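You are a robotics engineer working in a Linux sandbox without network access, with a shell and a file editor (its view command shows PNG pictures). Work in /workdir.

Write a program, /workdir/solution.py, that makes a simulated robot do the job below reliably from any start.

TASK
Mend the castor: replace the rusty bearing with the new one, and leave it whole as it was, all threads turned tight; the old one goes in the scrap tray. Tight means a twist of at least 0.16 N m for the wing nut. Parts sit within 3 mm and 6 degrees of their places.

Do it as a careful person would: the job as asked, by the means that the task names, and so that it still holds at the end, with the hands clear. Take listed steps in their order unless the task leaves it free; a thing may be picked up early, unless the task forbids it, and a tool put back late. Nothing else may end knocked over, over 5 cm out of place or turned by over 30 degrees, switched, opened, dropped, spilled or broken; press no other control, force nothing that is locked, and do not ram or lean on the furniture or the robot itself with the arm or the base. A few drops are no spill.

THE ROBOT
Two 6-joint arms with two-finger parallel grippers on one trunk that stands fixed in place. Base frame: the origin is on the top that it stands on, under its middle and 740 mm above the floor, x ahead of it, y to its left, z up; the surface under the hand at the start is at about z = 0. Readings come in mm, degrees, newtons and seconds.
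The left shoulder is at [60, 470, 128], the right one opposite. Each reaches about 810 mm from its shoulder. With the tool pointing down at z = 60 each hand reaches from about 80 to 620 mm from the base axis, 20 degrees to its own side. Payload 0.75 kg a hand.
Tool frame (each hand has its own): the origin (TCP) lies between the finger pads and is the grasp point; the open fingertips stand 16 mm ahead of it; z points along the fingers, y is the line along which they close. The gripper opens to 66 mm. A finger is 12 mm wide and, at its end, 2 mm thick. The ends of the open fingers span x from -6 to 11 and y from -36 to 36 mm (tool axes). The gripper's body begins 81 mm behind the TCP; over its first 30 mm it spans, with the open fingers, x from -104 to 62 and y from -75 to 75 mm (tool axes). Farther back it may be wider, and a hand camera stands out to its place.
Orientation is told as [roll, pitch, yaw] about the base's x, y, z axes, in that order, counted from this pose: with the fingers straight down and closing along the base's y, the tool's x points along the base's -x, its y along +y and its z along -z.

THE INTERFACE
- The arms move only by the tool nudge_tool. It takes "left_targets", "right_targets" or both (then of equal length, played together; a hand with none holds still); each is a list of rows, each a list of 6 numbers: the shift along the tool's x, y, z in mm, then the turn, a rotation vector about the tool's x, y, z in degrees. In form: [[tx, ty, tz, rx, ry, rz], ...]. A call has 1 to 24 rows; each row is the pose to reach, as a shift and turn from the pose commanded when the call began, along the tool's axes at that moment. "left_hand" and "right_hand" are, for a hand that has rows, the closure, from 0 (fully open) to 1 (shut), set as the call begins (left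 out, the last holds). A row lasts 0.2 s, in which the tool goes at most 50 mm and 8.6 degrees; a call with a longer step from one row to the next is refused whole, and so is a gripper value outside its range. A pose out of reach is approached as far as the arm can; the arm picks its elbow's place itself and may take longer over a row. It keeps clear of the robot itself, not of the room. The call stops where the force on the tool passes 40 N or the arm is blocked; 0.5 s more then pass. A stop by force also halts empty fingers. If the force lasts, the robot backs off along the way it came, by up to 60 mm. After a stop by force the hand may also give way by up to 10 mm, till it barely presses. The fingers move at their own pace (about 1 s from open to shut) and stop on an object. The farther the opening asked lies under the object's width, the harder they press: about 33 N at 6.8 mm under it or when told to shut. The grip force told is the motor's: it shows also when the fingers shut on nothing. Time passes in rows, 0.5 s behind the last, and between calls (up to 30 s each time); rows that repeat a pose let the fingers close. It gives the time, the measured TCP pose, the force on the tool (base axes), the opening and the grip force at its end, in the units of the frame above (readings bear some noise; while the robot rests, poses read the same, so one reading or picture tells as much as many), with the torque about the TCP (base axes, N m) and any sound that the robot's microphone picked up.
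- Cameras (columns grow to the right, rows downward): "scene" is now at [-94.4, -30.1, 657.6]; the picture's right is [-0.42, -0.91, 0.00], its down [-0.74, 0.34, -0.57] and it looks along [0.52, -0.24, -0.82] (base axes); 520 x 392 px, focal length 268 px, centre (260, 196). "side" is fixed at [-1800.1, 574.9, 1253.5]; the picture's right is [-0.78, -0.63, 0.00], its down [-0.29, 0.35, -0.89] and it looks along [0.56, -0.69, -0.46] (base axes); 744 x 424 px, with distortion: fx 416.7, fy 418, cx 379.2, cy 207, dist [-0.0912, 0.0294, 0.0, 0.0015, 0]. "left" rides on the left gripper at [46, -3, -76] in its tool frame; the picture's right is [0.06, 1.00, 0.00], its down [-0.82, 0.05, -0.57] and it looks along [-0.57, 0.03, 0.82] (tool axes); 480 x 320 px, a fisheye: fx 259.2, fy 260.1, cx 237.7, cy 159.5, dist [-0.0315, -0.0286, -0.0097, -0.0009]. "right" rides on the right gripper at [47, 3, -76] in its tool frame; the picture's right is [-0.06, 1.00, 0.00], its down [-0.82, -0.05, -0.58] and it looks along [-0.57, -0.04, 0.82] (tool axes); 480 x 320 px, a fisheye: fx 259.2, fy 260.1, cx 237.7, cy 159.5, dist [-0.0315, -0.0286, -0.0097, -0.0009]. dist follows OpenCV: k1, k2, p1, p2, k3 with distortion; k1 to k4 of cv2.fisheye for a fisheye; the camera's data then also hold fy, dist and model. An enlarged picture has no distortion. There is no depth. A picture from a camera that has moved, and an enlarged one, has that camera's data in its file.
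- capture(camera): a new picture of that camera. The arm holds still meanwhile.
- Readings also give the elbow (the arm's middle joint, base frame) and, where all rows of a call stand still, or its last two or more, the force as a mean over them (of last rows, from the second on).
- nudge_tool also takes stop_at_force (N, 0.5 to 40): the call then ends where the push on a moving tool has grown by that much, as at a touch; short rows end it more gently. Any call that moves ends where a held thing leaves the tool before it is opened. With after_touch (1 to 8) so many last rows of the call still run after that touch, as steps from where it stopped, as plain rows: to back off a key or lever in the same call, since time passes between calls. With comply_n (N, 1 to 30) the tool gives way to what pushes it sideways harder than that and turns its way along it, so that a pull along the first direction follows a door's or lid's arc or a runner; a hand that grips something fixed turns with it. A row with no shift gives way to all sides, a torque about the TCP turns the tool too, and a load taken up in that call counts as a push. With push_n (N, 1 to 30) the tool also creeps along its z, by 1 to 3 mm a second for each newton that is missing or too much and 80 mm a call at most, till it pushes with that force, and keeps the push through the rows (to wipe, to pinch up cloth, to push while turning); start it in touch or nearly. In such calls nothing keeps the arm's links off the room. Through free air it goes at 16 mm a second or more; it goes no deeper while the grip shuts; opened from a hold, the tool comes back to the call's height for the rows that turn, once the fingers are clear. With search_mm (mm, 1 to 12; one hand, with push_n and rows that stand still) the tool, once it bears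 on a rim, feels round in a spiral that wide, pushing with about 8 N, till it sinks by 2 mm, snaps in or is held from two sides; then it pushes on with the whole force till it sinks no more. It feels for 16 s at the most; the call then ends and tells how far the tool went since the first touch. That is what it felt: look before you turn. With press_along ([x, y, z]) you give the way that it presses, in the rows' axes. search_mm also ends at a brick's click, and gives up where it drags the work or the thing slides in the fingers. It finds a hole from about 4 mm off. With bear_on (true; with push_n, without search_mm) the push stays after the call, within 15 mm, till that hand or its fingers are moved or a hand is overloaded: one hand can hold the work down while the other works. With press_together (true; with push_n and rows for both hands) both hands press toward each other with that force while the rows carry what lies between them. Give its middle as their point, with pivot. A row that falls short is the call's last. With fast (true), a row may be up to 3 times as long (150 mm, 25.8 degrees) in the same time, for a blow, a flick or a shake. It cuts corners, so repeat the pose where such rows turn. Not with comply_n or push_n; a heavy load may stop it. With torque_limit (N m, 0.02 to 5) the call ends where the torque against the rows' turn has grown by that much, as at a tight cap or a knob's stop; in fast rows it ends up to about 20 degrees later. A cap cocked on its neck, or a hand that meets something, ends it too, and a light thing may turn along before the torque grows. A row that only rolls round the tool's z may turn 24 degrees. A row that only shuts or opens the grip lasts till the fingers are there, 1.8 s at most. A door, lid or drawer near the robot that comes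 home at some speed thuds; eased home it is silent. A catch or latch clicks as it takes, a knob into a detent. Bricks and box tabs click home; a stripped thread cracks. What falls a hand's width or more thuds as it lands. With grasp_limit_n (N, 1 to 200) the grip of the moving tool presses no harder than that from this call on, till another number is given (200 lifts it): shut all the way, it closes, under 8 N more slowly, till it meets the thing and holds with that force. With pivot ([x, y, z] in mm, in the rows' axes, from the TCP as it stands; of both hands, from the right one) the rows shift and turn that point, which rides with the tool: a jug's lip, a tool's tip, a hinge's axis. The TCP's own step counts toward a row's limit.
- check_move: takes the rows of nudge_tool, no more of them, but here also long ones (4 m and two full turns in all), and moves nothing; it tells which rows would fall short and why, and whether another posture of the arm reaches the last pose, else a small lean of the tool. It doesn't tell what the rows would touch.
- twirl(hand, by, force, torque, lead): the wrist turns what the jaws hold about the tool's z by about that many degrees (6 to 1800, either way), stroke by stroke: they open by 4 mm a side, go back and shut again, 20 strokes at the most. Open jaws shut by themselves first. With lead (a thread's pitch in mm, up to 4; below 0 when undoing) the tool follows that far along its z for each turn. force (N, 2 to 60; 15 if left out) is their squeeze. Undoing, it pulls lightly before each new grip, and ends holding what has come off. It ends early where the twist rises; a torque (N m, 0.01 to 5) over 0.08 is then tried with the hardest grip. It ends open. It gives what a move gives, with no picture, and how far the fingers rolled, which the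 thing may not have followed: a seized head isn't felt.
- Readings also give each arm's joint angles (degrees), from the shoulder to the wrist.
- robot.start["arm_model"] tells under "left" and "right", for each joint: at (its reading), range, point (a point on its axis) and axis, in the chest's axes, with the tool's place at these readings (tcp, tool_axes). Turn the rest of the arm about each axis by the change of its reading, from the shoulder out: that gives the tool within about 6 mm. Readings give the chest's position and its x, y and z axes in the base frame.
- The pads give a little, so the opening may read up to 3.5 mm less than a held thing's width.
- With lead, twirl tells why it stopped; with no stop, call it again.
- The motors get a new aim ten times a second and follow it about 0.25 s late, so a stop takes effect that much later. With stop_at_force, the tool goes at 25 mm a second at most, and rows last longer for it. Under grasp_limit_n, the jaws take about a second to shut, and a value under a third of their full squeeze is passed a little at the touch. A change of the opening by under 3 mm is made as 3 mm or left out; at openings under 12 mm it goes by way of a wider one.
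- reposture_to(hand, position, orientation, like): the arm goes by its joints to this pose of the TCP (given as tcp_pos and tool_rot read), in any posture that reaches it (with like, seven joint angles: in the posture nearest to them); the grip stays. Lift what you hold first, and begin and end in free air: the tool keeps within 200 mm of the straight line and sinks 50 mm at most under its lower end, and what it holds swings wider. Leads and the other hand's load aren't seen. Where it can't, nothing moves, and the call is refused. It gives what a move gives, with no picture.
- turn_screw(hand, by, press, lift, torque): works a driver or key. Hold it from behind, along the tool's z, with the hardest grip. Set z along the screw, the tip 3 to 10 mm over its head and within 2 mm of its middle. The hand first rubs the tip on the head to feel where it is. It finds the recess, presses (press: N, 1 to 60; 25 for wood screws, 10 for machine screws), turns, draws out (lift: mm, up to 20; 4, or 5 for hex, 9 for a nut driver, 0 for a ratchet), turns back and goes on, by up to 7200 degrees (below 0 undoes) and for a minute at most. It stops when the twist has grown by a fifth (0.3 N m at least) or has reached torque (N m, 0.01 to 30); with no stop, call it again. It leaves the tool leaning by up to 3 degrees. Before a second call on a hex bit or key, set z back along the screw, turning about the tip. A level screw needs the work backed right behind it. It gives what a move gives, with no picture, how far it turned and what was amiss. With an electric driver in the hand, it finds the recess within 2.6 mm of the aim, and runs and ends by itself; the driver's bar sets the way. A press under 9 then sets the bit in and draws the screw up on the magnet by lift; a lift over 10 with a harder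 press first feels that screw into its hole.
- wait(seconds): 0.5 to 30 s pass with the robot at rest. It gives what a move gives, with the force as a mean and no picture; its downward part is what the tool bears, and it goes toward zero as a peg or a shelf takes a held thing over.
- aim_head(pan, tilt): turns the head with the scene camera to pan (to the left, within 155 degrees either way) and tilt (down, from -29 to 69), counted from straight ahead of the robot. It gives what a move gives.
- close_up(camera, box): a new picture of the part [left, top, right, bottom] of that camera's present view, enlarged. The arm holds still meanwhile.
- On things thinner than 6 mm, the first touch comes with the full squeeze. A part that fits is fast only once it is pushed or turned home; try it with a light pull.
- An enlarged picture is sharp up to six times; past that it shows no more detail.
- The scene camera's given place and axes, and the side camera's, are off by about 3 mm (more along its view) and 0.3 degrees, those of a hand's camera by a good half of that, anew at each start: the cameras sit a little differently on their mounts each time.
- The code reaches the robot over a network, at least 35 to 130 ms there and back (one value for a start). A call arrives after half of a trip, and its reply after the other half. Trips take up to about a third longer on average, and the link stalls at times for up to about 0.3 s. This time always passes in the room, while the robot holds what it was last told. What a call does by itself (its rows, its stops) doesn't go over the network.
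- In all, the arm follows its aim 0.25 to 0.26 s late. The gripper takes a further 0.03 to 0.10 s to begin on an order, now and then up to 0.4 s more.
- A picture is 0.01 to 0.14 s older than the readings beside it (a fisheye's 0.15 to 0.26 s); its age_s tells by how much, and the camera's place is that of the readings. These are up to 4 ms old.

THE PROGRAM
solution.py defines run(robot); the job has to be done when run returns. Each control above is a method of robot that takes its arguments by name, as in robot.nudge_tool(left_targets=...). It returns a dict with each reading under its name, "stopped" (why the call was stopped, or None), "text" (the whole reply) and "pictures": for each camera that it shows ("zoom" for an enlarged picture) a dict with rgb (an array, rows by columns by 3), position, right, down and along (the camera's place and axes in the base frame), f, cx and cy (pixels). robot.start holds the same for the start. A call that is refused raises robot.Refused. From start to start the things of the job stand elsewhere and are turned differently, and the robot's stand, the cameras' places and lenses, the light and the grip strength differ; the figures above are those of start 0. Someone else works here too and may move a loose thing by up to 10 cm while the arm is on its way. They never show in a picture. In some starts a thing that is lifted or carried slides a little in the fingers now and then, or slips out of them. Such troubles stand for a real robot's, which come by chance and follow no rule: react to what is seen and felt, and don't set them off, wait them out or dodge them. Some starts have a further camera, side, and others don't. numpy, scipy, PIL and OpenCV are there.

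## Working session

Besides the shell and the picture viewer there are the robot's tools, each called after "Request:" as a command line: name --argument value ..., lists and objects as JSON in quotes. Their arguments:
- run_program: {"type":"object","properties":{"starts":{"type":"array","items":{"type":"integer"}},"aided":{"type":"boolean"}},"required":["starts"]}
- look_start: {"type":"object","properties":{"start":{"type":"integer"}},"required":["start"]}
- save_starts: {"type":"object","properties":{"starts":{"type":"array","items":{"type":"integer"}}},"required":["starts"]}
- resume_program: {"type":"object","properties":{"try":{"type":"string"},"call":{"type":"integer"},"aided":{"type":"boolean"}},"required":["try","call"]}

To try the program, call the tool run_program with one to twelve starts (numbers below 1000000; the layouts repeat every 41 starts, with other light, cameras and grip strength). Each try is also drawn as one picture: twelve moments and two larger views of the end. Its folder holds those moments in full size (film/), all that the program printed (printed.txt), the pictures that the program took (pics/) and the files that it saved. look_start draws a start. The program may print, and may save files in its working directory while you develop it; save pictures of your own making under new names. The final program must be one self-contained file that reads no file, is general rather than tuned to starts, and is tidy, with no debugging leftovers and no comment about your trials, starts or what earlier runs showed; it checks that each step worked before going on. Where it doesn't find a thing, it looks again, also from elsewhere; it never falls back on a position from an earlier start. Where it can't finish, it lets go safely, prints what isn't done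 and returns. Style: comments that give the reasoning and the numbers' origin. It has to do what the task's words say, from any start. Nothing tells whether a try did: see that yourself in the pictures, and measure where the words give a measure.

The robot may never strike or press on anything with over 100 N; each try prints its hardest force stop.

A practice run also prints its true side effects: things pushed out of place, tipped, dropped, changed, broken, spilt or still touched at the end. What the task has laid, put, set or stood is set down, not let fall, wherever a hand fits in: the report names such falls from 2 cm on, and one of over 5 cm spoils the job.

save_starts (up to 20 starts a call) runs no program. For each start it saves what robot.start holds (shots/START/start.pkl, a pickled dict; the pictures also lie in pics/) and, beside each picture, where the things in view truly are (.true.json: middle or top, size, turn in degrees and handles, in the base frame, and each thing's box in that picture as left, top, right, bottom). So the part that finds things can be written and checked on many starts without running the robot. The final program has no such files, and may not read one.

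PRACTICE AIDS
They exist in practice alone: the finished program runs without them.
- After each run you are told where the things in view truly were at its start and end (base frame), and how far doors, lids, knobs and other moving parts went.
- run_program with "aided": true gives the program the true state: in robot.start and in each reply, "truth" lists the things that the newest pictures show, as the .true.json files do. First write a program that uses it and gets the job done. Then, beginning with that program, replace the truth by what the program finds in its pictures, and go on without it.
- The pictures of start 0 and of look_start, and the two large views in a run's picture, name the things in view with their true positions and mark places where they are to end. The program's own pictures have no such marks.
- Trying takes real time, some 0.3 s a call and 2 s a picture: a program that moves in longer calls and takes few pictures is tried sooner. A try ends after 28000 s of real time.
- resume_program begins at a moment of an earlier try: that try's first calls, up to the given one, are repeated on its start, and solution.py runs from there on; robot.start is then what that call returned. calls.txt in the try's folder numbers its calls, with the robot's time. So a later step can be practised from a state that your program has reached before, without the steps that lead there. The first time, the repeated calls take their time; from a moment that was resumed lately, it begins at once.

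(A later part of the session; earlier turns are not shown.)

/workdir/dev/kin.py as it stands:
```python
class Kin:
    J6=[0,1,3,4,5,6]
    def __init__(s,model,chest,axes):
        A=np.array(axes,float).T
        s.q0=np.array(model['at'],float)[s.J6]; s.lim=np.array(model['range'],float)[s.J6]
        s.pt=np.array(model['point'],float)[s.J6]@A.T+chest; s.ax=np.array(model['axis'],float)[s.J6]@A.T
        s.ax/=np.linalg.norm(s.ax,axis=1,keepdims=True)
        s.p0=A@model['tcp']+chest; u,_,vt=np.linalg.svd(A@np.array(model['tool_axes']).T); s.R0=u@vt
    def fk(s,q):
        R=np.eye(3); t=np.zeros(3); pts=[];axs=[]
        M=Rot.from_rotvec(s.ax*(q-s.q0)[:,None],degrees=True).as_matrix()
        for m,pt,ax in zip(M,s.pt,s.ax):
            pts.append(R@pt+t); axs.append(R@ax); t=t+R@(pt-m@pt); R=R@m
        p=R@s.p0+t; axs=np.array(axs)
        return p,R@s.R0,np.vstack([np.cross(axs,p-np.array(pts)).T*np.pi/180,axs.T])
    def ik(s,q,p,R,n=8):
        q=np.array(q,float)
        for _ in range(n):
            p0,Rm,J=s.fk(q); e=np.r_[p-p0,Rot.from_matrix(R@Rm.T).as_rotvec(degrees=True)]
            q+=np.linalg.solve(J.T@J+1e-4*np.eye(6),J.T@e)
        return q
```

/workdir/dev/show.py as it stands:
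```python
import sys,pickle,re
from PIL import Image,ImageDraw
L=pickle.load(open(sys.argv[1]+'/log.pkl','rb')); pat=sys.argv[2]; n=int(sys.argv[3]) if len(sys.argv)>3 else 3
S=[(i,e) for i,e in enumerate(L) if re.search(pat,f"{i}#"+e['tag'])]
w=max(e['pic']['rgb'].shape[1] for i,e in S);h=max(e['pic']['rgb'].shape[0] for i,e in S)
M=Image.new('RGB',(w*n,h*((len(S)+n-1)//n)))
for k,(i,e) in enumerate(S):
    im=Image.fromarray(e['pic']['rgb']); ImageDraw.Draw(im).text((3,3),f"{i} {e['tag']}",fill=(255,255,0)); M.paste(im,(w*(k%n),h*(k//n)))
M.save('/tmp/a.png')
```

```bash
cd /workdir; head -12 runs/014_start1/printed.txt; python3 dev/show.py runs/014_start1 '^(5|7|9|25)#' 4
```

```text
dict_keys(['stopped', 'text', 'clock', 'left_tcp_pos', 'left_tool_rot', 'left_contact_force', 'left_ft_torque', 'left_finger_gap', 'left_gripper_force', 'left_joint angles', 'left_elbow', 'right_tcp_pos', 'right_tool_rot', 'right_contact_force', 'right_ft_torque', 'right_finger_gap', 'right_gripper_force', 'right_joint angles', 'right_elbow', "left joints allow a turn about the tool's z of", 'chest position', 'chest axes', 'head pan, tilt', 'truth', 'pictures', 'arm_model'])
roll0 None t 98.9 tcp [ -0.3  -0.2 217.3] F [ 1.2  0.3 -0.5] Tz -0.14 gap 20.8 18.9 j7 143.0 nut [350.0, 70.0, 209.0] -118.0 0 [197.0, 221.0]
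roll1 None t 107.5 tcp [ -0.3  -0.8 218.6] F [ 7.6 -6.4  1.1] Tz -0.15 gap 20.5 17.5 j7 143.0 nut [350.0, 70.0, 210.0] 62.0 0 [198.0, 222.0]
roll2 None t 116.2 tcp [ -0.2  -0.1 222.5] F [ 0.8  0.6 -0.5] Tz -0.18 gap 20.5 17.8 j7 142.9 nut [350.0, 70.0, 211.0] -117.0 0 [199.0, 223.0]
roll3 None t 124.8 tcp [ -0.2   0.5 222.8] F [ 6.6 -6.4  3. ] Tz -0.2 gap 20.5 18.0 j7 142.9 nut [350.0, 70.0, 212.0] 64.0 0 [200.0, 224.0]
roll4 None t 133.8 tcp [ -0.1  -1.1 222.7] F [-2.7  5.4 -1.8] Tz -0.18 gap 20.5 18.5 j7 143.4 nut [350.0, 70.0, 213.0] -115.0 0 [201.0, 225.0]
roll5 None t 142.3 tcp [ -0.3  -0.  223.5] F [ 3.5 -4.   0.8] Tz -0.16 gap 20.5 18.8 j7 142.9 nut [350.0, 70.0, 213.0] 65.0 0 [201.0, 226.0]
roll6 None t 150.7 tcp [ -0.2  -0.  224.3] F [-5.   8.6 -4. ] Tz -0.13 gap 20.5 18.8 j7 142.9 nut [350.0, 70.0, 214.0] -115.0 0 [202.0, 226.0]
roll7 None t 159.3 tcp [ -0.2  -0.3 223.4] F [-3.   4.9 -1.5] Tz -0.15 gap 20.5 18.1 j7 143.0 nut [350.0, 70.0, 215.0] 65.0 0 [203.0, 227.0]
roll8 None t 168.0 tcp [ -0.4  -1.4 224.6] F [ -6.5  11.1 -12. ] Tz -0.15 gap 20.5 18.3 j7 143.2 nut [350.0, 70.0, 216.0] -114.0 0 [204.0, 228.0]
roll9 None t 176.4 tcp [ -0.5   0.3 226.8] F [-6.9 11.5 -9.5] Tz -0.12 gap 20.5 18.4 j7 143.0 nut [349.0, 70.0, 218.0] 66.0 1 [206.0, 231.0]
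roll10 None t 184.8 tcp [ -0.4  -1.  228.2] F [-5.3  7.1 -0.9] Tz -0.13 gap 20.5 18.2 j7 142.9 nut [350.0, 70.0, 218.0] -111.0 1 [206.0, 230.0]
```

View /tmp/a.png

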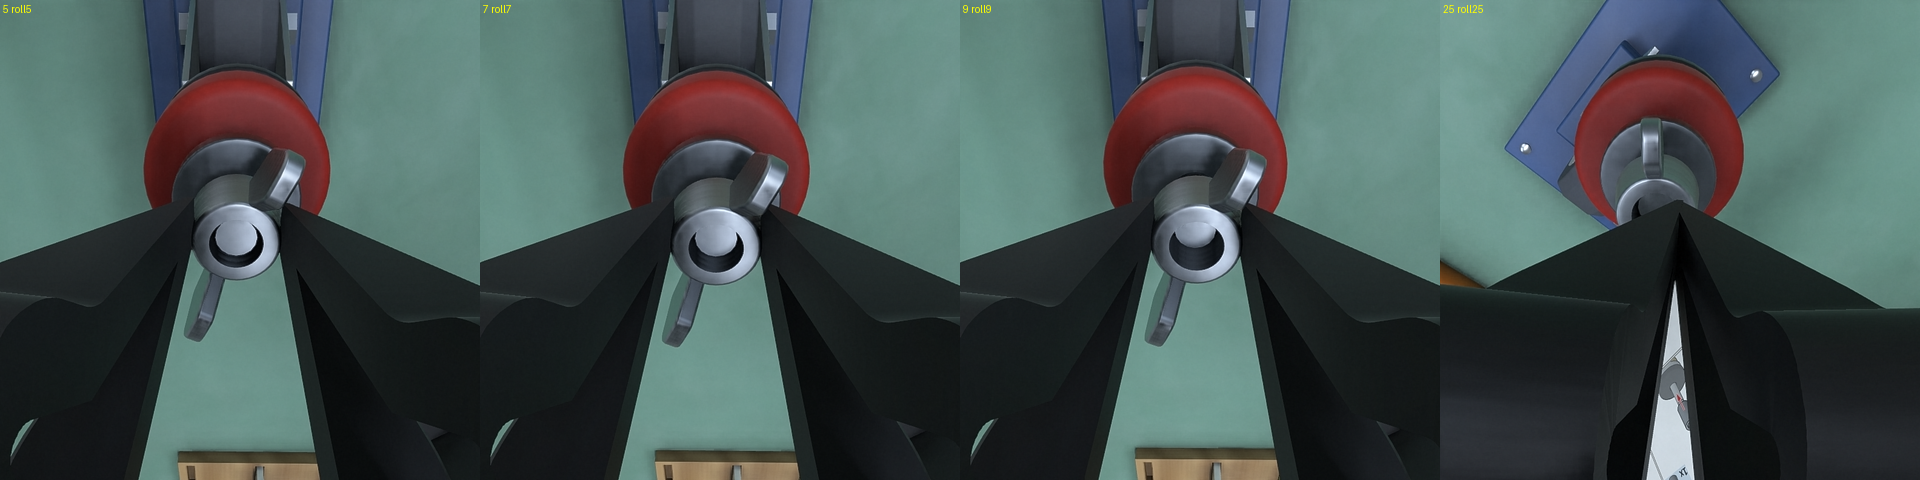

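```bash
cd /workdir; ls; ls dev runs; wc -l dev/*.py; cat dev/mk.sh
```

```text
dev
mont.py
pics
runs
shots
solution.py
start0
t1.py
dev:
arm.py
base.py
e1.py
e2.py
e3.py
e4.py
e5.py
e6.py
e7.py
e8.py
e9.py
kin.py
mk.sh
mod.py
show.py
v1.py
v2.py
vis.py

runs:
004_start1
005_start1
006_start1
007_start1
008_start0
008_start1
009_start0
009_start1
009_start42
009_start83
010_start1
011_start1
012_start1
013_start1
014_start1
   79 dev/arm.py
   47 dev/base.py
   22 dev/e1.py
   19 dev/e2.py
   17 dev/e3.py
   13 dev/e4.py
   18 dev/e5.py
   16 dev/e6.py
   13 dev/e7.py
   27 dev/e8.py
   16 dev/e9.py
   21 dev/kin.py
   17 dev/mod.py
    9 dev/show.py
   21 dev/v1.py
   20 dev/v2.py
  146 dev/vis.py
  521 total
#!/bin/sh
cd /workdir/dev; (echo 'import pickle,time'; cat vis.py; echo 'np.set_printoptions(precision=1,suppress=True,linewidth=160)'; cat kin.py arm.py mod.py $1) > ../solution.py
```

```bash
cd /workdir/dev; cat vis.py kin.py
```

```text
import numpy as np, cv2
from scipy.spatial.transform import Rotation as Rot
from scipy import ndimage as ndi
UP=np.array([0.,0,1])
def unit(v): v=np.asarray(v,float); return v/np.linalg.norm(v,axis=-1,keepdims=True)
def rot(w): return Rot.from_rotvec(w,degrees=True).as_matrix()
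def rotvec(R): return Rot.from_matrix(R).as_rotvec(degrees=True)
class View:
    def __init__(s,pic):
        s.rgb=np.asarray(pic['rgb']); s.h,s.w=s.rgb.shape[:2]
        s.p=np.array(pic['position'],float)
        u,_,vt=np.linalg.svd(np.array([pic['right'],pic['down'],pic['along']],float).T); s.R=u@vt
        s.f=np.array([pic['f'],pic.get('fy',pic['f'])],float); s.c=np.array([pic['cx'],pic['cy']],float)-.5
        s.k=np.array(pic['dist'],float) if pic.get('model')=='fisheye' else None
        s._g={}
    def project(s,P):
        q=(np.asarray(P,float)-s.p)@s.R
        if s.k is None: return q[...,:2]/np.maximum(q[...,2:],1e-3)*s.f+s.c
        r=np.maximum(np.hypot(q[...,0],q[...,1]),1e-9); t=np.minimum(np.arctan2(r,q[...,2]),1.2)
        d=t*(1+sum(k*t**(2*i+2) for i,k in enumerate(s.k)))
        return q[...,:2]*(d/r)[...,None]*s.f+s.c
    def ray(s,uv):
        m=(np.asarray(uv,float)-s.c)/s.f
        if s.k is None: q=np.concatenate([m,np.ones_like(m[...,:1])],-1)
        else:
            d=np.maximum(np.linalg.norm(m,axis=-1,keepdims=True),1e-9); t=d.copy()
            for _ in range(12): t=np.minimum(d/(1+sum(k*t**(2*i+2) for i,k in enumerate(s.k))),1.2)
            q=np.concatenate([m/d*np.sin(t),np.cos(t)],-1)
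        return unit(q)@s.R.T
    def on_plane(s,uv,z):
        d=s.ray(uv); return s.p+d*((z-s.p[2])/np.minimum(d[...,2],-1e-3))[...,None]
    def grad(s,sigma):
        if sigma not in s._g:
            im=np.sqrt(s.rgb.astype(np.float32)/255+.02)
            im=cv2.GaussianBlur(im,(0,0),sigma)
            s._g[sigma]=(cv2.Sobel(im,-1,1,0,ksize=1)*.5*sigma,cv2.Sobel(im,-1,0,1,ksize=1)*.5*sigma)
        return s._g[sigma]
    def sample(s,im,uv):
        uv=np.asarray(uv,np.float32)
        return cv2.remap(im,uv[...,0],uv[...,1],cv2.INTER_LINEAR,borderMode=cv2.BORDER_CONSTANT)

def corner(r,z,rad,sr,sz,n=3):
    a=np.linspace(0,np.pi/2,n+1)
    pts=[(r-sr*rad+sr*rad*np.sin(t),z-sz*rad+sz*rad*np.cos(t)) for t in a]
    return pts
def lathe_edges(prof,eye,step):
    """prof: closed counter-clockwise outline in (r,z)."""
    A=np.asarray(prof,float); B=np.roll(A,-1,0); D=B-A; N=unit(np.c_[D[:,1],-D[:,0]])
    er=np.hypot(eye[0],eye[1]); ea=np.arctan2(eye[1],eye[0]); P=[];T=[];K=[]
    for i,(r,z) in enumerate(A):
        if r>0:
            n=max(12,int(2*np.pi*r/step)); t=np.arange(n)*2*np.pi/n; c=np.cos(t)
            f=[m[0]*(er*c-r)+m[1]*(eye[2]-z)>0 for m in (N[i-1],N[i])]
            convex=D[i-1,0]*D[i,1]-D[i-1,1]*D[i,0]>0
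            sil=(f[0]!=f[1])&convex; keep=sil|(f[0]&f[1]&(N[i-1]@N[i]<.8))
            t=t[keep]+ea
            P.append(np.c_[r*np.cos(t),r*np.sin(t),z+0*t]); T.append(np.c_[-np.sin(t),np.cos(t),0*t]); K.append(sil[keep])
        if abs(N[i,0])>1e-3 and r+B[i,0]>0 and N[i,0]>0:
            c=(r-N[i,1]*(eye[2]-z)/N[i,0])/max(er,1e-6)
            if abs(c)<1:
                n=int(np.hypot(*D[i])/step+.5); q=A[i]+D[i]*((np.arange(n)+.5)/max(n,1))[:,None]
                for t in (ea+np.arccos(c),ea-np.arccos(c)):
                    P.append(np.c_[q[:,0]*np.cos(t),q[:,0]*np.sin(t),q[:,1]])
                    T.append(np.tile(unit([D[i,0]*np.cos(t),D[i,0]*np.sin(t),D[i,1]]),(n,1))); K.append(np.ones(n,bool))
    return np.vstack(P),np.vstack(T),np.concatenate(K)
def lathe_hides(prof,P,eye,margin=-.25):
    G=.2; A=np.asarray(prof,float); z0=A[:,1].min()-4
    im=np.zeros((int((A[:,1].max()+4-z0)/G)+1,int((A[:,0].max()+4)/G)+1),np.uint8)
    Am=np.where(A[:,:1]==0,A-[5,0],A)
    cv2.fillPoly(im,[np.round((Am-[0,z0])/G*16).astype(np.int32)],1,shift=4)
    k=np.ones((2*int(round(abs(margin)/G))+1,)*2,np.uint8)
    im=cv2.erode(im,k) if margin<0 else cv2.dilate(im,k)
    d=unit(eye-P); s=np.r_[np.arange(.5,10,.5),np.arange(10,130,1.)]
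    Q=P[:,None]+d[:,None]*s[:,None]
    i=np.clip(np.round((Q[...,2]-z0)/G).astype(int),0,im.shape[0]-1); j=np.clip(np.round(np.hypot(Q[...,0],Q[...,1])/G).astype(int),0,im.shape[1]-1)
    return im[i,j].any(1)
def ring(ri,ro,z0,z1): return [(ri,z0),(ro,z0),(ro,z1),(ri,z1)]
def model_edges(profs,eye,step):
    E=[lathe_edges(p,eye,step) for p in profs]
    P,T,K=[np.concatenate(x) for x in zip(*E)]
    ok=np.ones(len(P),bool)
    for p in profs: ok&=~lathe_hides(p,P,eye)
    return P[ok],T[ok],K[ok]
def fit(v,edges,p,R,sp,sa,pivot=None,step=1.5,seed=0):
    """edges(eye)->P,T,W in the body frame."""
    rng=np.random.default_rng(seed); p=np.array(p,float); R=R.copy()
    pivot=np.zeros(3) if pivot is None else np.asarray(pivot,float)
    S0=np.r_[np.broadcast_to(sp,3),np.broadcast_to(sa,3)].astype(float)+1e-4; x=np.zeros(6)
    def lin():
        P,T,W=edges(R.T@(v.p-p)); Pw=P@R.T+p; c=p+R@pivot
        u=v.project(Pw); t=unit(v.project(Pw+.05*T@R.T)-u+1e-9); n=np.c_[-t[:,1],t[:,0]]
        Jp=np.stack([((v.project(Pw+.05*e)-u)*n).sum(1)/.05 for e in np.eye(3)],1)
        J=np.c_[Jp,np.cross(Pw-c,Jp)*np.pi/180]
        ok=(u>3).all(1)&(u<[v.w-4,v.h-4]).all(1)
        return u[ok],n[ok],J[ok],W[ok].astype(float)
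    def profile(u,n,L,sigma):
        s=np.arange(-L,L+.01,.5); uv=u[:,None]+n[:,None]*s[:,None]; t=np.c_[n[:,1],-n[:,0]]
        gx,gy=v.grad(sigma); a=b=0
        for o in (-1.5,0,1.5):
            q=uv+o*sigma*t[:,None]; X,Y=v.sample(gx,q),v.sample(gy,q)
            a=a+X*n[:,None,:1]+Y*n[:,None,1:]; b=b+X*t[:,None,:1]+Y*t[:,None,1:]
        return s,np.maximum(np.linalg.norm(a,axis=2)-1.5*np.linalg.norm(b,axis=2),0)/3
    def apply(d):
        nonlocal p,R,x
        c=p+R@pivot; R=rot(d[3:])@R; p=c+d[:3]-R@pivot; x=x+d
    S=np.diag(S0)
    for sigma in (2.,1.4):
        u,n,J,W=lin()
        if len(u)<20: return None
        L=int(np.clip(3*np.sqrt(((J@S)**2).sum(1)).max()+4,6,90)); s,g=profile(u,n,L,sigma); g=g/(g+.015)
        g=(g-ndi.uniform_filter1d(g,41,axis=1,mode='nearest')*.7)*W[:,None]/W.sum()
        best=np.zeros(6); idx=np.arange(len(u))
        pool=np.zeros((1,6))
        for scale,cnt in ((1,6000),(.4,3000),(.2,2000),(.08,1500)):
            D=np.vstack([pool,pool[rng.integers(len(pool),size=cnt)]+rng.normal(size=(cnt,6))@S.T*scale])
            k=np.clip(np.round((D@J.T+L)*2).astype(int),0,len(s)-1)
            sc=g[idx,k].sum(1)-.004*(((x+D)/S0)**2).sum(1)
            pool=D[np.argsort(-sc)[:max(3,int(60*scale))]]
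        apply(pool[0])
        S=np.linalg.cholesky(np.linalg.inv(np.diag(4/S0**2)+J.T@J/len(u)/9))
    for it,L in enumerate((4,3,2.5,2.5)):
        u,n,J,W=lin()
        if len(u)<20: return None
        s,g=profile(u,n,L+.5,1.)
        peak=(g[:,1:-1]>=g[:,:-2])&(g[:,1:-1]>g[:,2:])
        val=np.where(peak,g[:,1:-1]/(g[:,1:-1]+.02)*np.exp(-.5*(s[1:-1]/L*1.3)**2),0); k=val.argmax(1)+1; i=np.arange(len(u))
        a,b,c=g[i,k-1],g[i,k],g[i,k+1]; r=s[k]+.25*(a-c)/np.minimum(a-2*b+c,-1e-9)
        w0=np.where(val.max(1)>0,np.clip(b/.012-.25,0,1),0); r=np.where(w0>0,r,0); d=np.zeros(6)
        for _ in range(5):
            w=W*w0/(1+((r-J@d)/.9)**2)**2*min(1,60/len(u))
            H=J.T@(J*w[:,None])+np.diag(1/S0**2); d=np.linalg.solve(H,J.T@(w*r)-x/S0**2)
        apply(d)
    good=(w0>.3)&(abs(r-J@d)<1.5)
    return dict(p=p,R=R,x=x,q=float((W*good).sum()/W.sum()),sd=np.sqrt(np.diag(np.linalg.inv(H))),u=u+n*(J@d)[:,None],good=good,n=len(u))
def draw(v,res,k=2,tag=''):
    im=cv2.resize(v.rgb,None,fx=k,fy=k,interpolation=cv2.INTER_CUBIC)
    for r in res if isinstance(res,list) else [res]:
      if r:
        for (x,y),g in zip(r['u'],r['good']): cv2.circle(im,(int((x+.5)*k),int((y+.5)*k)),1,(0,255,0) if g else (255,0,255),-1)
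    cv2.putText(im,tag,(3,14),0,.5,(255,255,0),1)
    return im
def sheet(ims,n,f='/tmp/a.png'):
    w=max(i.shape[1] for i in ims);h=max(i.shape[0] for i in ims)
    M=np.zeros((h*((len(ims)+n-1)//n),w*n,3),np.uint8)
    for k,i in enumerate(ims): M[h*(k//n):h*(k//n)+i.shape[0],w*(k%n):w*(k%n)+i.shape[1]]=i
    cv2.imwrite(f,M[...,::-1])
class Kin:
    J6=[0,1,3,4,5,6]
    def __init__(s,model,chest,axes):
        A=np.array(axes,float).T
        s.q0=np.array(model['at'],float)[s.J6]; s.lim=np.array(model['range'],float)[s.J6]
        s.pt=np.array(model['point'],float)[s.J6]@A.T+chest; s.ax=np.array(model['axis'],float)[s.J6]@A.T
        s.ax/=np.linalg.norm(s.ax,axis=1,keepdims=True)
        s.p0=A@model['tcp']+chest; u,_,vt=np.linalg.svd(A@np.array(model['tool_axes']).T); s.R0=u@vt
    def fk(s,q):
        R=np.eye(3); t=np.zeros(3); pts=[];axs=[]
        M=Rot.from_rotvec(s.ax*(q-s.q0)[:,None],degrees=True).as_matrix()
        for m,pt,ax in zip(M,s.pt,s.ax):
            pts.append(R@pt+t); axs.append(R@ax); t=t+R@(pt-m@pt); R=R@m
        p=R@s.p0+t; axs=np.array(axs)
        return p,R@s.R0,np.vstack([np.cross(axs,p-np.array(pts)).T*np.pi/180,axs.T])
    def ik(s,q,p,R,n=8):
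        q=np.array(q,float)
        for _ in range(n):
            p0,Rm,J=s.fk(q); e=np.r_[p-p0,Rot.from_matrix(R@Rm.T).as_rotvec(degrees=True)]
            q+=np.linalg.solve(J.T@J+1e-4*np.eye(6),J.T@e)
        return q
```

```bash
cd /workdir/dev; cat arm.py mod.py e9.py show.py
```

```text
DOWN=np.diag([-1.,1.,-1.])
def tool_axes(heading,lean,spin=0.):
    return rot([0,0,heading])@rot([0,-lean,0])@DOWN@rot([0,0,spin])
class Link:
    def __init__(s,robot):
        s.robot=robot; s.state=dict(robot.start); s.log=[]; s.n=0
    def __call__(s,name,**k):
        o=getattr(s.robot,name)(**k); s.state.update(o); s.n+=1; return o
    def keep(s,tag,pic,**k):
        s.log.append(dict(tag=tag,pic=dict(pic),n=s.n,st={a:b for a,b in s.state.items() if a not in('arm_model','text','pictures')},**k))
    def save(s): pickle.dump(s.log,open('log.pkl','wb'))
    def thing(s,name):
        for t in s.state.get('truth',[]):
            if t['name']==name: return t
PLAY=np.array([.25,.58,.30,.2,.08,.2])
class Hand:
    def __init__(s,link,side):
        s.link=link; s.side=side; st=link.state
        s.kin=Kin(st['arm_model'][side],np.array(st['chest position']),st['chest axes'])
        s.shoulder=s.kin.pt[1]; s.lag=np.zeros(6); s.E=np.eye(3); s.d=np.zeros(3); s.mount=np.zeros(3)
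    def get(s,k): return np.array(s.link.state[s.side+'_'+k],float)
    def read(s): return s.get('tcp_pos'),Rot.from_euler('xyz',s.get('tool_rot'),degrees=True).as_matrix()@DOWN
    def pose(s):
        p,R=s.read(); return p+s.d,s.E@R
    def joints(s):
        q=s.get('joint angles')[Kin.J6]; p,R=s.read(); pf,Rf,J=s.kin.fk(q)
        W=np.r_[[1/.15]*3,[1/.06]*3]; A=J*W[:,None]
        return q+np.clip(np.linalg.solve(A.T@A+np.eye(6)/.04**2,A.T@(W*np.r_[p-pf,rotvec(R@Rf.T)])),-.1,.1)
    def heading(s,p): return np.degrees(np.arctan2(p[1]-s.shoulder[1],p[0]-s.shoulder[0]))
    def axes(s,p,lean,spin=0): return tool_axes(s.heading(p),lean,spin)
    def move(s,p,R=None,speed=150,turn=30,hold=0,grip=None,**k):
        p0,R0=s.read(); p1=np.asarray(p,float)-s.d; R1=R0 if R is None else s.E.T@R
        w=rotvec(R1@R0.T); dist=np.linalg.norm(p1-p0)
        T=max(1.5*dist/speed,1.5*np.linalg.norm(w)/turn,np.sqrt(6*dist/250))
        n=int(np.clip(np.ceil(T/.2),1,24-hold)); t=np.arange(1,n+1)/n; t=t*t*(3-2*t)
        return s.follow([(p0+(p1-p0)*f,rot(w*f)@R0) for f in t],hold,grip,**k)
    def follow(s,path,hold=0,grip=None,**k):
        Q=[s.joints()]; p0,R0=s.read(); pf,Rf,_=s.kin.fk(Q[0])
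        for p,R in path: Q.append(s.kin.ik(Q[-1],p-p0+pf,R@R0.T@Rf,n=3))
        return s.drive(Q,hold,grip,**k)
    def drive(s,Q,hold=0,grip=None,**k):
        pc,Rc,_=s.kin.fk(Q[0]+s.lag); rows=[]; lag=s.lag.copy()
        for i in range(1,len(Q)):
            ahead=Q[min(i+2,len(Q)-1)]-Q[max(min(i-1,len(Q)-4),0)]
            lag=lag+(np.sign(ahead)*PLAY-lag)*np.clip((abs(ahead)-.03)/.05,0,1)
            p,R,_=s.kin.fk(Q[i]+lag); rows.append([float(x) for x in np.r_[Rc.T@(p-pc),rotvec(Rc.T@R)]])
        if grip is not None: k[s.side+'_hand']=float(np.clip(1-grip/66,0,1))
        o=s.link('nudge_tool',**{s.side+'_targets':rows+rows[-1:]*hold},**k)
        s.lag=np.clip(Q[-1]+lag-s.joints(),-PLAY,PLAY)
        return o
    def trim(s,p,R,hold=0,**k):
        q=s.joints(); J=s.kin.fk(q)[2]; p0,R0=s.pose(); e=np.r_[p-p0,rotvec(R@R0.T)]
        W=np.r_[1/.3,1/.3,1/.5,1/.8,1/.8,1/.8]; best=None
        for frozen in ([0,1],[1],[0],[]):
            free=[j for j in range(6) if j not in frozen]; A=J[:,free]*W[:,None]
            dq=np.zeros(6); dq[free]=np.linalg.solve(A.T@A+np.eye(len(free)),A.T@(W*e))
            cost=((W*(J@dq-e))**2).sum()+(0 if 1 in frozen else 5)+(0 if 0 in frozen else 1.)
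            if best is None or cost<best[0]: best=cost,dq
        return s.drive([q+best[1]*f for f in (0,.3,.7,1)],hold,**k)
    def goto(s,p,R=None,tol=1.,tries=4,**k):
        R=s.pose()[1] if R is None else R
        for i in range(tries):
            p0,R0=s.pose()
            if np.linalg.norm(p0-p)<12 and np.linalg.norm(rotvec(R@R0.T))<3: o=s.trim(p,R,**{a:b for a,b in k.items() if a not in('speed','turn')})
            else: o=s.move(p,R,**k)
            k.pop('grip',None)
            if o['stopped'] or np.linalg.norm(s.pose()[0]-p)<tol: break
        return o
    def grip(s,gap,rows=1,**k):
        return s.link('nudge_tool',**{s.side+'_targets':[[0.]*6]*rows,s.side+'_hand':float(np.clip(1-gap/66,0,1))},**k)
    def look(s,box=None,tag=''):
        if box is None: pic=s.link('capture',camera=s.side)['pictures'][s.side]
        else: pic=s.link('close_up',camera=s.side,box=[float(b) for b in box])['pictures']['zoom']
        s.link.keep(tag,pic,E=s.E.copy(),d=s.d.copy(),mount=s.mount.copy(),side=s.side)
        v=View(pic); p,R=s.read()
        v.p=p+s.d+s.E@(v.p-p+R@s.mount); v.R=s.E@v.R
        return v
    def correct(s,seen_p,seen_R,true_p):
        p=s.pose()[0]; s.d=s.d+seen_R.T@(p-seen_p)+true_p-p; s.E=seen_R.T@s.E
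bumper=[(12.5,157)]+corner(29,157,3.5,1,-1)+corner(29,179,3.5,1,1)[::-1]+[(16,179),(12.5,177)]
STACK=[ring(0,24,119,128),ring(7,26,128,137),ring(7,28,137,145),[(7,145),(29,145),(29,151),(28.7,152.2),(27.5,153),(14,157),(7,157)],bumper,ring(7,11,157,187),ring(7,18,187,193),[(6.3,193.5),(11.7,193.5),(9.8,208),(6.3,208)],ring(0,5.5,128,212)]
def edges_of(M):
    def edges(eye):
        P,T,K=model_edges(M,eye,2); return P,T,np.where(K,1,.5)
    return edges
def sight(h,C,M=STACK,first=False,tag='',box=[120,0,360,240]):
    v=h.look(box,tag); p=C
    if first:
        rgb=v.rgb.astype(float); m=(rgb[...,0]>1.8*rgb[...,1])&(rgb[...,0]>1.7*rgb[...,2])&(rgb[...,2]>.7*rgb[...,1])
        lab,n=ndi.label(m); k=np.argmax(np.bincount(lab.ravel())[1:])+1; c=ndi.center_of_mass(lab==k)[::-1]
        B=C+[0,0,168.]; p=v.p+v.ray(c)*np.linalg.norm(B-v.p)-[0,0,168]
    r=fit(v,edges_of(M),p,np.eye(3),4 if first else 3,[3,3,0] if first else [1,1,0],pivot=[0,0,168])
    if first: r=fit(v,edges_of(M),r['p'],r['R'],2,[2,2,0],pivot=[0,0,168])
    h.correct(r['p'],r['R'],C)
    print('  sight',tag,'q %.2f'%r['q'],'x',r['x'][:5],'d',h.d,'E',rotvec(h.E),'tcp',h.pose()[0]-C,'t',h.link.state['clock'])
    return r
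def run(robot):
    print(robot.start.keys())
    st=pickle.load(open('/workdir/shots/1/start.pkl','rb')); L=pickle.load(open('/workdir/runs/013_start1/log.pkl','rb'))[-1]
    b=Link(robot); b.state={**st,**L['st'],**b.state}; C=np.r_[350,70,0.]
    h=Hand(b,'left'); h.E,h.d=L['E'],L['d']
    def rep(tag,o=None):
        F,Tq,g,gf=h.get('contact_force'),h.get('ft_torque'),h.get('finger_gap'),h.get('gripper_force')
        h.look([120,20,360,260],tag); n=b.thing('wing nut')
        print(tag,o and o['stopped'],'t',b.state['clock'],'tcp',h.pose()[0]-C,'F',F,'Tz',Tq[2].round(2),'gap',g,gf,'j7',h.get('joint angles')[6],'nut',n['centre'],n['yaw'],n['tilt'],n['foot_top_z'])
        return n
    def roll(a,dz=0,**k):
        n=int(np.ceil(abs(a)/22.5)); return b('nudge_tool',**{h.side+'_targets':[[0,0,-dz*(i+1)/n,0,0,a*(i+1)/n] for i in range(n)]},**k)
    for k in range(26):
        h.grip(66); roll(180); h.grip(0); n=rep('roll%d'%k,roll(-180,.75))
        if n['tilt']>8 or abs(n['centre'][0]-350)>3: break
    b.save()
import sys,pickle,re
from PIL import Image,ImageDraw
L=pickle.load(open(sys.argv[1]+'/log.pkl','rb')); pat=sys.argv[2]; n=int(sys.argv[3]) if len(sys.argv)>3 else 3
S=[(i,e) for i,e in enumerate(L) if re.search(pat,f"{i}#"+e['tag'])]
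w=max(e['pic']['rgb'].shape[1] for i,e in S);h=max(e['pic']['rgb'].shape[0] for i,e in S)
M=Image.new('RGB',(w*n,h*((len(S)+n-1)//n)))
for k,(i,e) in enumerate(S):
    im=Image.fromarray(e['pic']['rgb']); ImageDraw.Draw(im).text((3,3),f"{i} {e['tag']}",fill=(255,255,0)); M.paste(im,(w*(k%n),h*(k//n)))
M.save('/tmp/a.png')
```

```bash
cd /workdir; cat t1.py; ls shots/1 shots/1/pics; cat shots/1/pics/000_scene.true.json | head -c 5000
```

```text
import json,pickle,glob
for s in range(60):
    T={}
    for f in glob.glob(f'shots/{s}/pics/*.true.json'):
        for t in json.load(open(f))['things']: T[t['name']]=t
    d=pickle.load(open(f'shots/{s}/start.pkl','rb'))
    g=lambda n:(T[n].get('centre',T[n].get('top'))[:2],T[n]['yaw']) if n in T else None
    print(s,len(d['pictures']),'C',g('wing nut'),'B',g('new bearing'),'T',g('castor scrap'),'L',g('leaflet'),'f',d['pictures']['scene']['f'],[n for n in T if n not in ('wing nut','new bearing','castor scrap','leaflet','top race','dust cover','steel sleeve','red bumper','thick washer','rusty bearing','scrap tray') and 'tile' not in n and 'pump' not in n and n not in('valve ball','screw collar','draining block')])
shots/1:
pics
start.pkl

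shots/1/pics:
000_left.json
000_left.png
000_left.true.json
000_right.json
000_right.png
000_right.true.json
000_scene.json
000_scene.png
000_scene.true.json
000_side.json
000_side.png
000_side.true.json
{"time_s": 0.0, "things": [{"name": "new bearing", "centre": [126.0, -77.0, 5.0], "size": [52.0, 52.0, 9.0], "yaw": 18.0, "tilt": 0, "foot_top_z": [0.0, 9.0], "box": [272, 218, 292, 238]}, {"name": "top race", "centre": [350.0, 70.0, 141.0], "size": [56.0, 56.0, 8.0], "yaw": -90.0, "tilt": 0, "foot_top_z": [137.0, 145.0], "box": [208, 129, 230, 139]}, {"name": "dust cover", "centre": [350.0, 70.0, 151.0], "size": [58.0, 58.0, 12.0], "yaw": -90.0, "tilt": 0, "foot_top_z": [145.0, 157.0], "box": [206, 126, 230, 137]}, {"name": "steel sleeve", "centre": [350.0, 70.0, 172.0], "size": [22.0, 22.0, 30.0], "yaw": -90.0, "tilt": 0, "foot_top_z": [157.0, 187.0]}, {"name": "red bumper", "centre": [350.0, 70.0, 168.0], "size": [58.0, 58.0, 22.0], "yaw": -90.0, "tilt": 0, "foot_top_z": [157.0, 179.0], "box": [204, 112, 229, 134]}, {"name": "thick washer", "centre": [350.0, 70.0, 190.0], "size": [36.0, 34.0, 6.0], "yaw": -90.0, "tilt": 0, "foot_top_z": [187.0, 193.0], "box": [208, 113, 223, 122]}, {"name": "wing nut", "centre": [350.0, 70.0, 206.0], "size": [51.0, 23.0, 24.0], "yaw": -90.0, "tilt": 0, "foot_top_z": [194.0, 218.0], "box": [202, 105, 225, 118]}, {"name": "rusty bearing", "centre": [350.0, 70.0, 133.0], "size": [52.0, 52.0, 9.0], "yaw": -90.0, "tilt": 0, "foot_top_z": [128.0, 137.0], "box": [210, 134, 229, 141]}, {"name": "castor scrap", "top": [330.0, -230.0, 4.0], "size": [104.0, 124.0], "yaw": -90.0}, {"name": "letter o tile", "centre": [320.0, 515.0, 29.0], "size": [44.0, 8.0, 46.0], "yaw": -90.0, "tilt": 0, "foot_top_z": [6.0, 52.0], "box": [51, 168, 77, 178]}, {"name":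 "rupee tile", "centre": [235.0, 515.0, 29.0], "size": [44.0, 8.0, 46.0], "yaw": -90.0, "tilt": 0, "foot_top_z": [6.0, 52.0], "box": [42, 195, 69, 205]}, {"name": "figure nine tile", "centre": [320.0, 585.0, 29.0], "size": [44.0, 8.0, 46.0], "yaw": -90.0, "tilt": 0, "foot_top_z": [6.0, 52.0], "box": [25, 169, 52, 180]}, {"name": "letter y tile", "centre": [235.0, 585.0, 29.0], "size": [44.0, 8.0, 46.0], "yaw": -90.0, "tilt": 0, "foot_top_z": [6.0, 52.0], "box": [14, 197, 43, 207]}, {"name": "figure one tile", "centre": [405.0, 585.0, 29.0], "size": [44.0, 8.0, 46.0], "yaw": -90.0, "tilt": 0, "foot_top_z": [6.0, 52.0], "box": [35, 144, 60, 155]}, {"name": "tile stand", "centre": [320.0, 585.0, 8.0], "size": [200.0, 200.0, 16.0], "yaw": -90.0, "tilt": 0, "foot_top_z": [0.0, 16.0], "box": [0, 147, 90, 214]}, {"name": "letter i tile", "centre": [320.0, 655.0, 29.0], "size": [44.0, 8.0, 46.0], "yaw": -90.0, "tilt": 0, "foot_top_z": [6.0, 52.0], "box": [0, 171, 27, 181]}]}
```

View /workdir/start0/pics/000_scene.png

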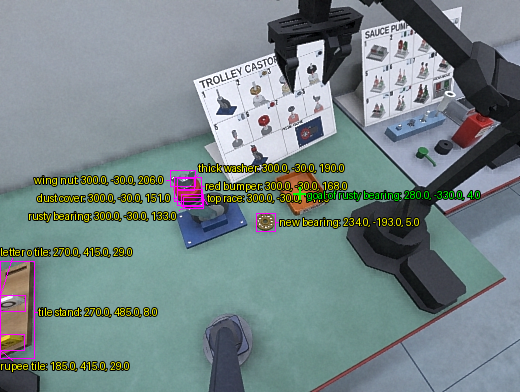

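```bash
cd /workdir; python t1.py | head -41 | cut -c1-170 | sed 's/\.0//g'
```

```text
0 4 C ([300, -30], -90) B ([234, -193], 34) T ([280, -330], -90) L None f 268.4 []
1 4 C ([350, 70], -90) B ([126, -77], 18) T ([330, -230], -90) L None f 257.6 []
2 4 C ([350, 70], -90) B ([378, -104], 12) T ([232, -83], 68) L None f 244.1 []
3 4 C ([350, 70], -90) B ([170, -10], 173) T ([293, -207], 140) L None f 248 []
4 4 C ([400, 70], -90) B ([242, -70], 57) T ([380, -230], -90) L ([601, -261], -100) f 212.3 []
5 4 C ([300, -30], -90) B ([301, -219], 149) T ([128, -183], -123) L None f 199.8 []
6 4 C ([350, 70], -90) B ([217, 66], 87) T ([198, -42], 97) L ([530, -251], -110) f 199.9 []
7 4 C ([350, 70], -90) B ([295, -99], 19) T ([330, -230], -90) L None f 254.6 []
8 4 C ([350, 70], -90) B ([231, 91], -177) T ([330, -230], -90) L None f 240.8 []
9 4 C ([400, 70], -90) B ([246, 31], 128) T ([287, -211], 179) L ([573, -265], -96) f 233.1 []
10 4 C ([350, 70], -90) B ([243, 62], -71) T ([311, -158], 107) L ([555, -249], -85) f 270.2 []
11 4 C ([350, 20], -90) B ([191, -237], 100) T ([315, -187], -175) L None f 210.7 []
12 4 C ([300, 20], -90) B ([136, -169], 174) T ([302, -206], 121) L None f 211.1 []
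13 4 C ([350, 70], -90) B ([116, 50], 70) T ([330, -230], -90) L None f 196.8 []
14 4 C ([300, 20], -90) B ([184, -38], 144) T ([280, -280], -90) L ([514, -363], -90) f 217.3 []
15 4 C ([300, 20], -90) B ([154, -48], 122) T ([280, -280], -90) L None f 216.3 []
16 4 C ([300, 70], -90) B ([178, -24], -37) T ([177, -197], 62) L ([470, -234], -98) f 217.8 []
17 4 C ([350, -30], -90) B ([275, -222], 163) T ([330, -330], -90) L None f 197.4 []
18 4 C ([350, 70], -90) B ([223, 47], -89) T ([247, -207], -46) L ([568, -199], -89) f 243 []
19 4 C ([350, 70], -90) B ([213, -17], -177) T ([330, -230], -90) L None f 195.4 []
20 4 C ([400, 70], -90) B ([183, -54], 91) T ([380, -230], -90) L None f 261.1 []
21 4 C ([300, 20], -90) B ([266, -150], 5) T ([127, -191], -39) L None f 211.4 []
22 4 C ([350, 70], -90) B ([251, -108], -120) T ([330, -230], -90) L ([558, -277], -90) f 217.8 []
23 4 C ([300, 70], -90) B ([212, -82], -143) T ([280, -230], -90) L None f 205.4 []
24 4 C ([350, 70], -90) B ([213, 66], -55) T ([330, -230], -90) L None f 221.3 []
25 4 C ([350, 70], -90) B ([224, 113], 144) T ([196, -149], -92) L ([512, -315], -109) f 232.9 []
26 4 C ([350, 70], -90) B ([206, 17], 40) T ([330, -230], -90) L None f 235.1 []
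27 4 C ([350, 20], -90) B ([264, -87], -35) T ([216, -242], -173) L None f 210 []
28 4 C ([400, 70], -90) B ([295, -66], 89) T ([380, -230], -90) L None f 244.7 []
29 4 C ([300, 20], -90) B ([170, -83], -152) T ([280, -280], -90) L ([494, -266], -89) f 222.1 []
30 4 C ([350, 70], -90) B ([496, 33], 175) T ([218, -66], 42) L ([531, -303], -109) f 193.8 []
31 4 C ([350, 70], -90) B ([436, 76], 11) T ([290, -212], 103) L None f 209.2 []
32 4 C ([400, 70], -90) B ([273, -2], 10) T ([262, -145], 1) L None f 220.5 []
33 4 C ([350, -30], -90) B ([217, -128], 154) T ([280, -271], -34) L None f 266.5 []
34 4 C ([350, 70], -90) B ([199, -21], -154) T ([330, -230], -90) L None f 251.2 []
35 4 C ([400, 70], -90) B ([434, -119], -35) T ([380, -230], -90) L None f 196.7 []
36 4 C ([300, 70], -90) B ([190, -96], -14) T ([280, -230], -90) L None f 216.6 []
37 4 C ([350, 70], -90) B ([462, 69], -108) T ([330, -230], -90) L None f 255.6 []
38 4 C ([350, 70], -90) B ([375, -115], -116) T ([239, -205], -104) L None f 231.1 []
39 4 C ([350, 70], -90) B ([162, -35], 15) T ([330, -230], -90) L None f 246.6 []
40 4 C ([300, 20], -90) B ([48, -116], 149) T ([280, -280], -90) L ([505, -167], -85) f 233.6 []
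```

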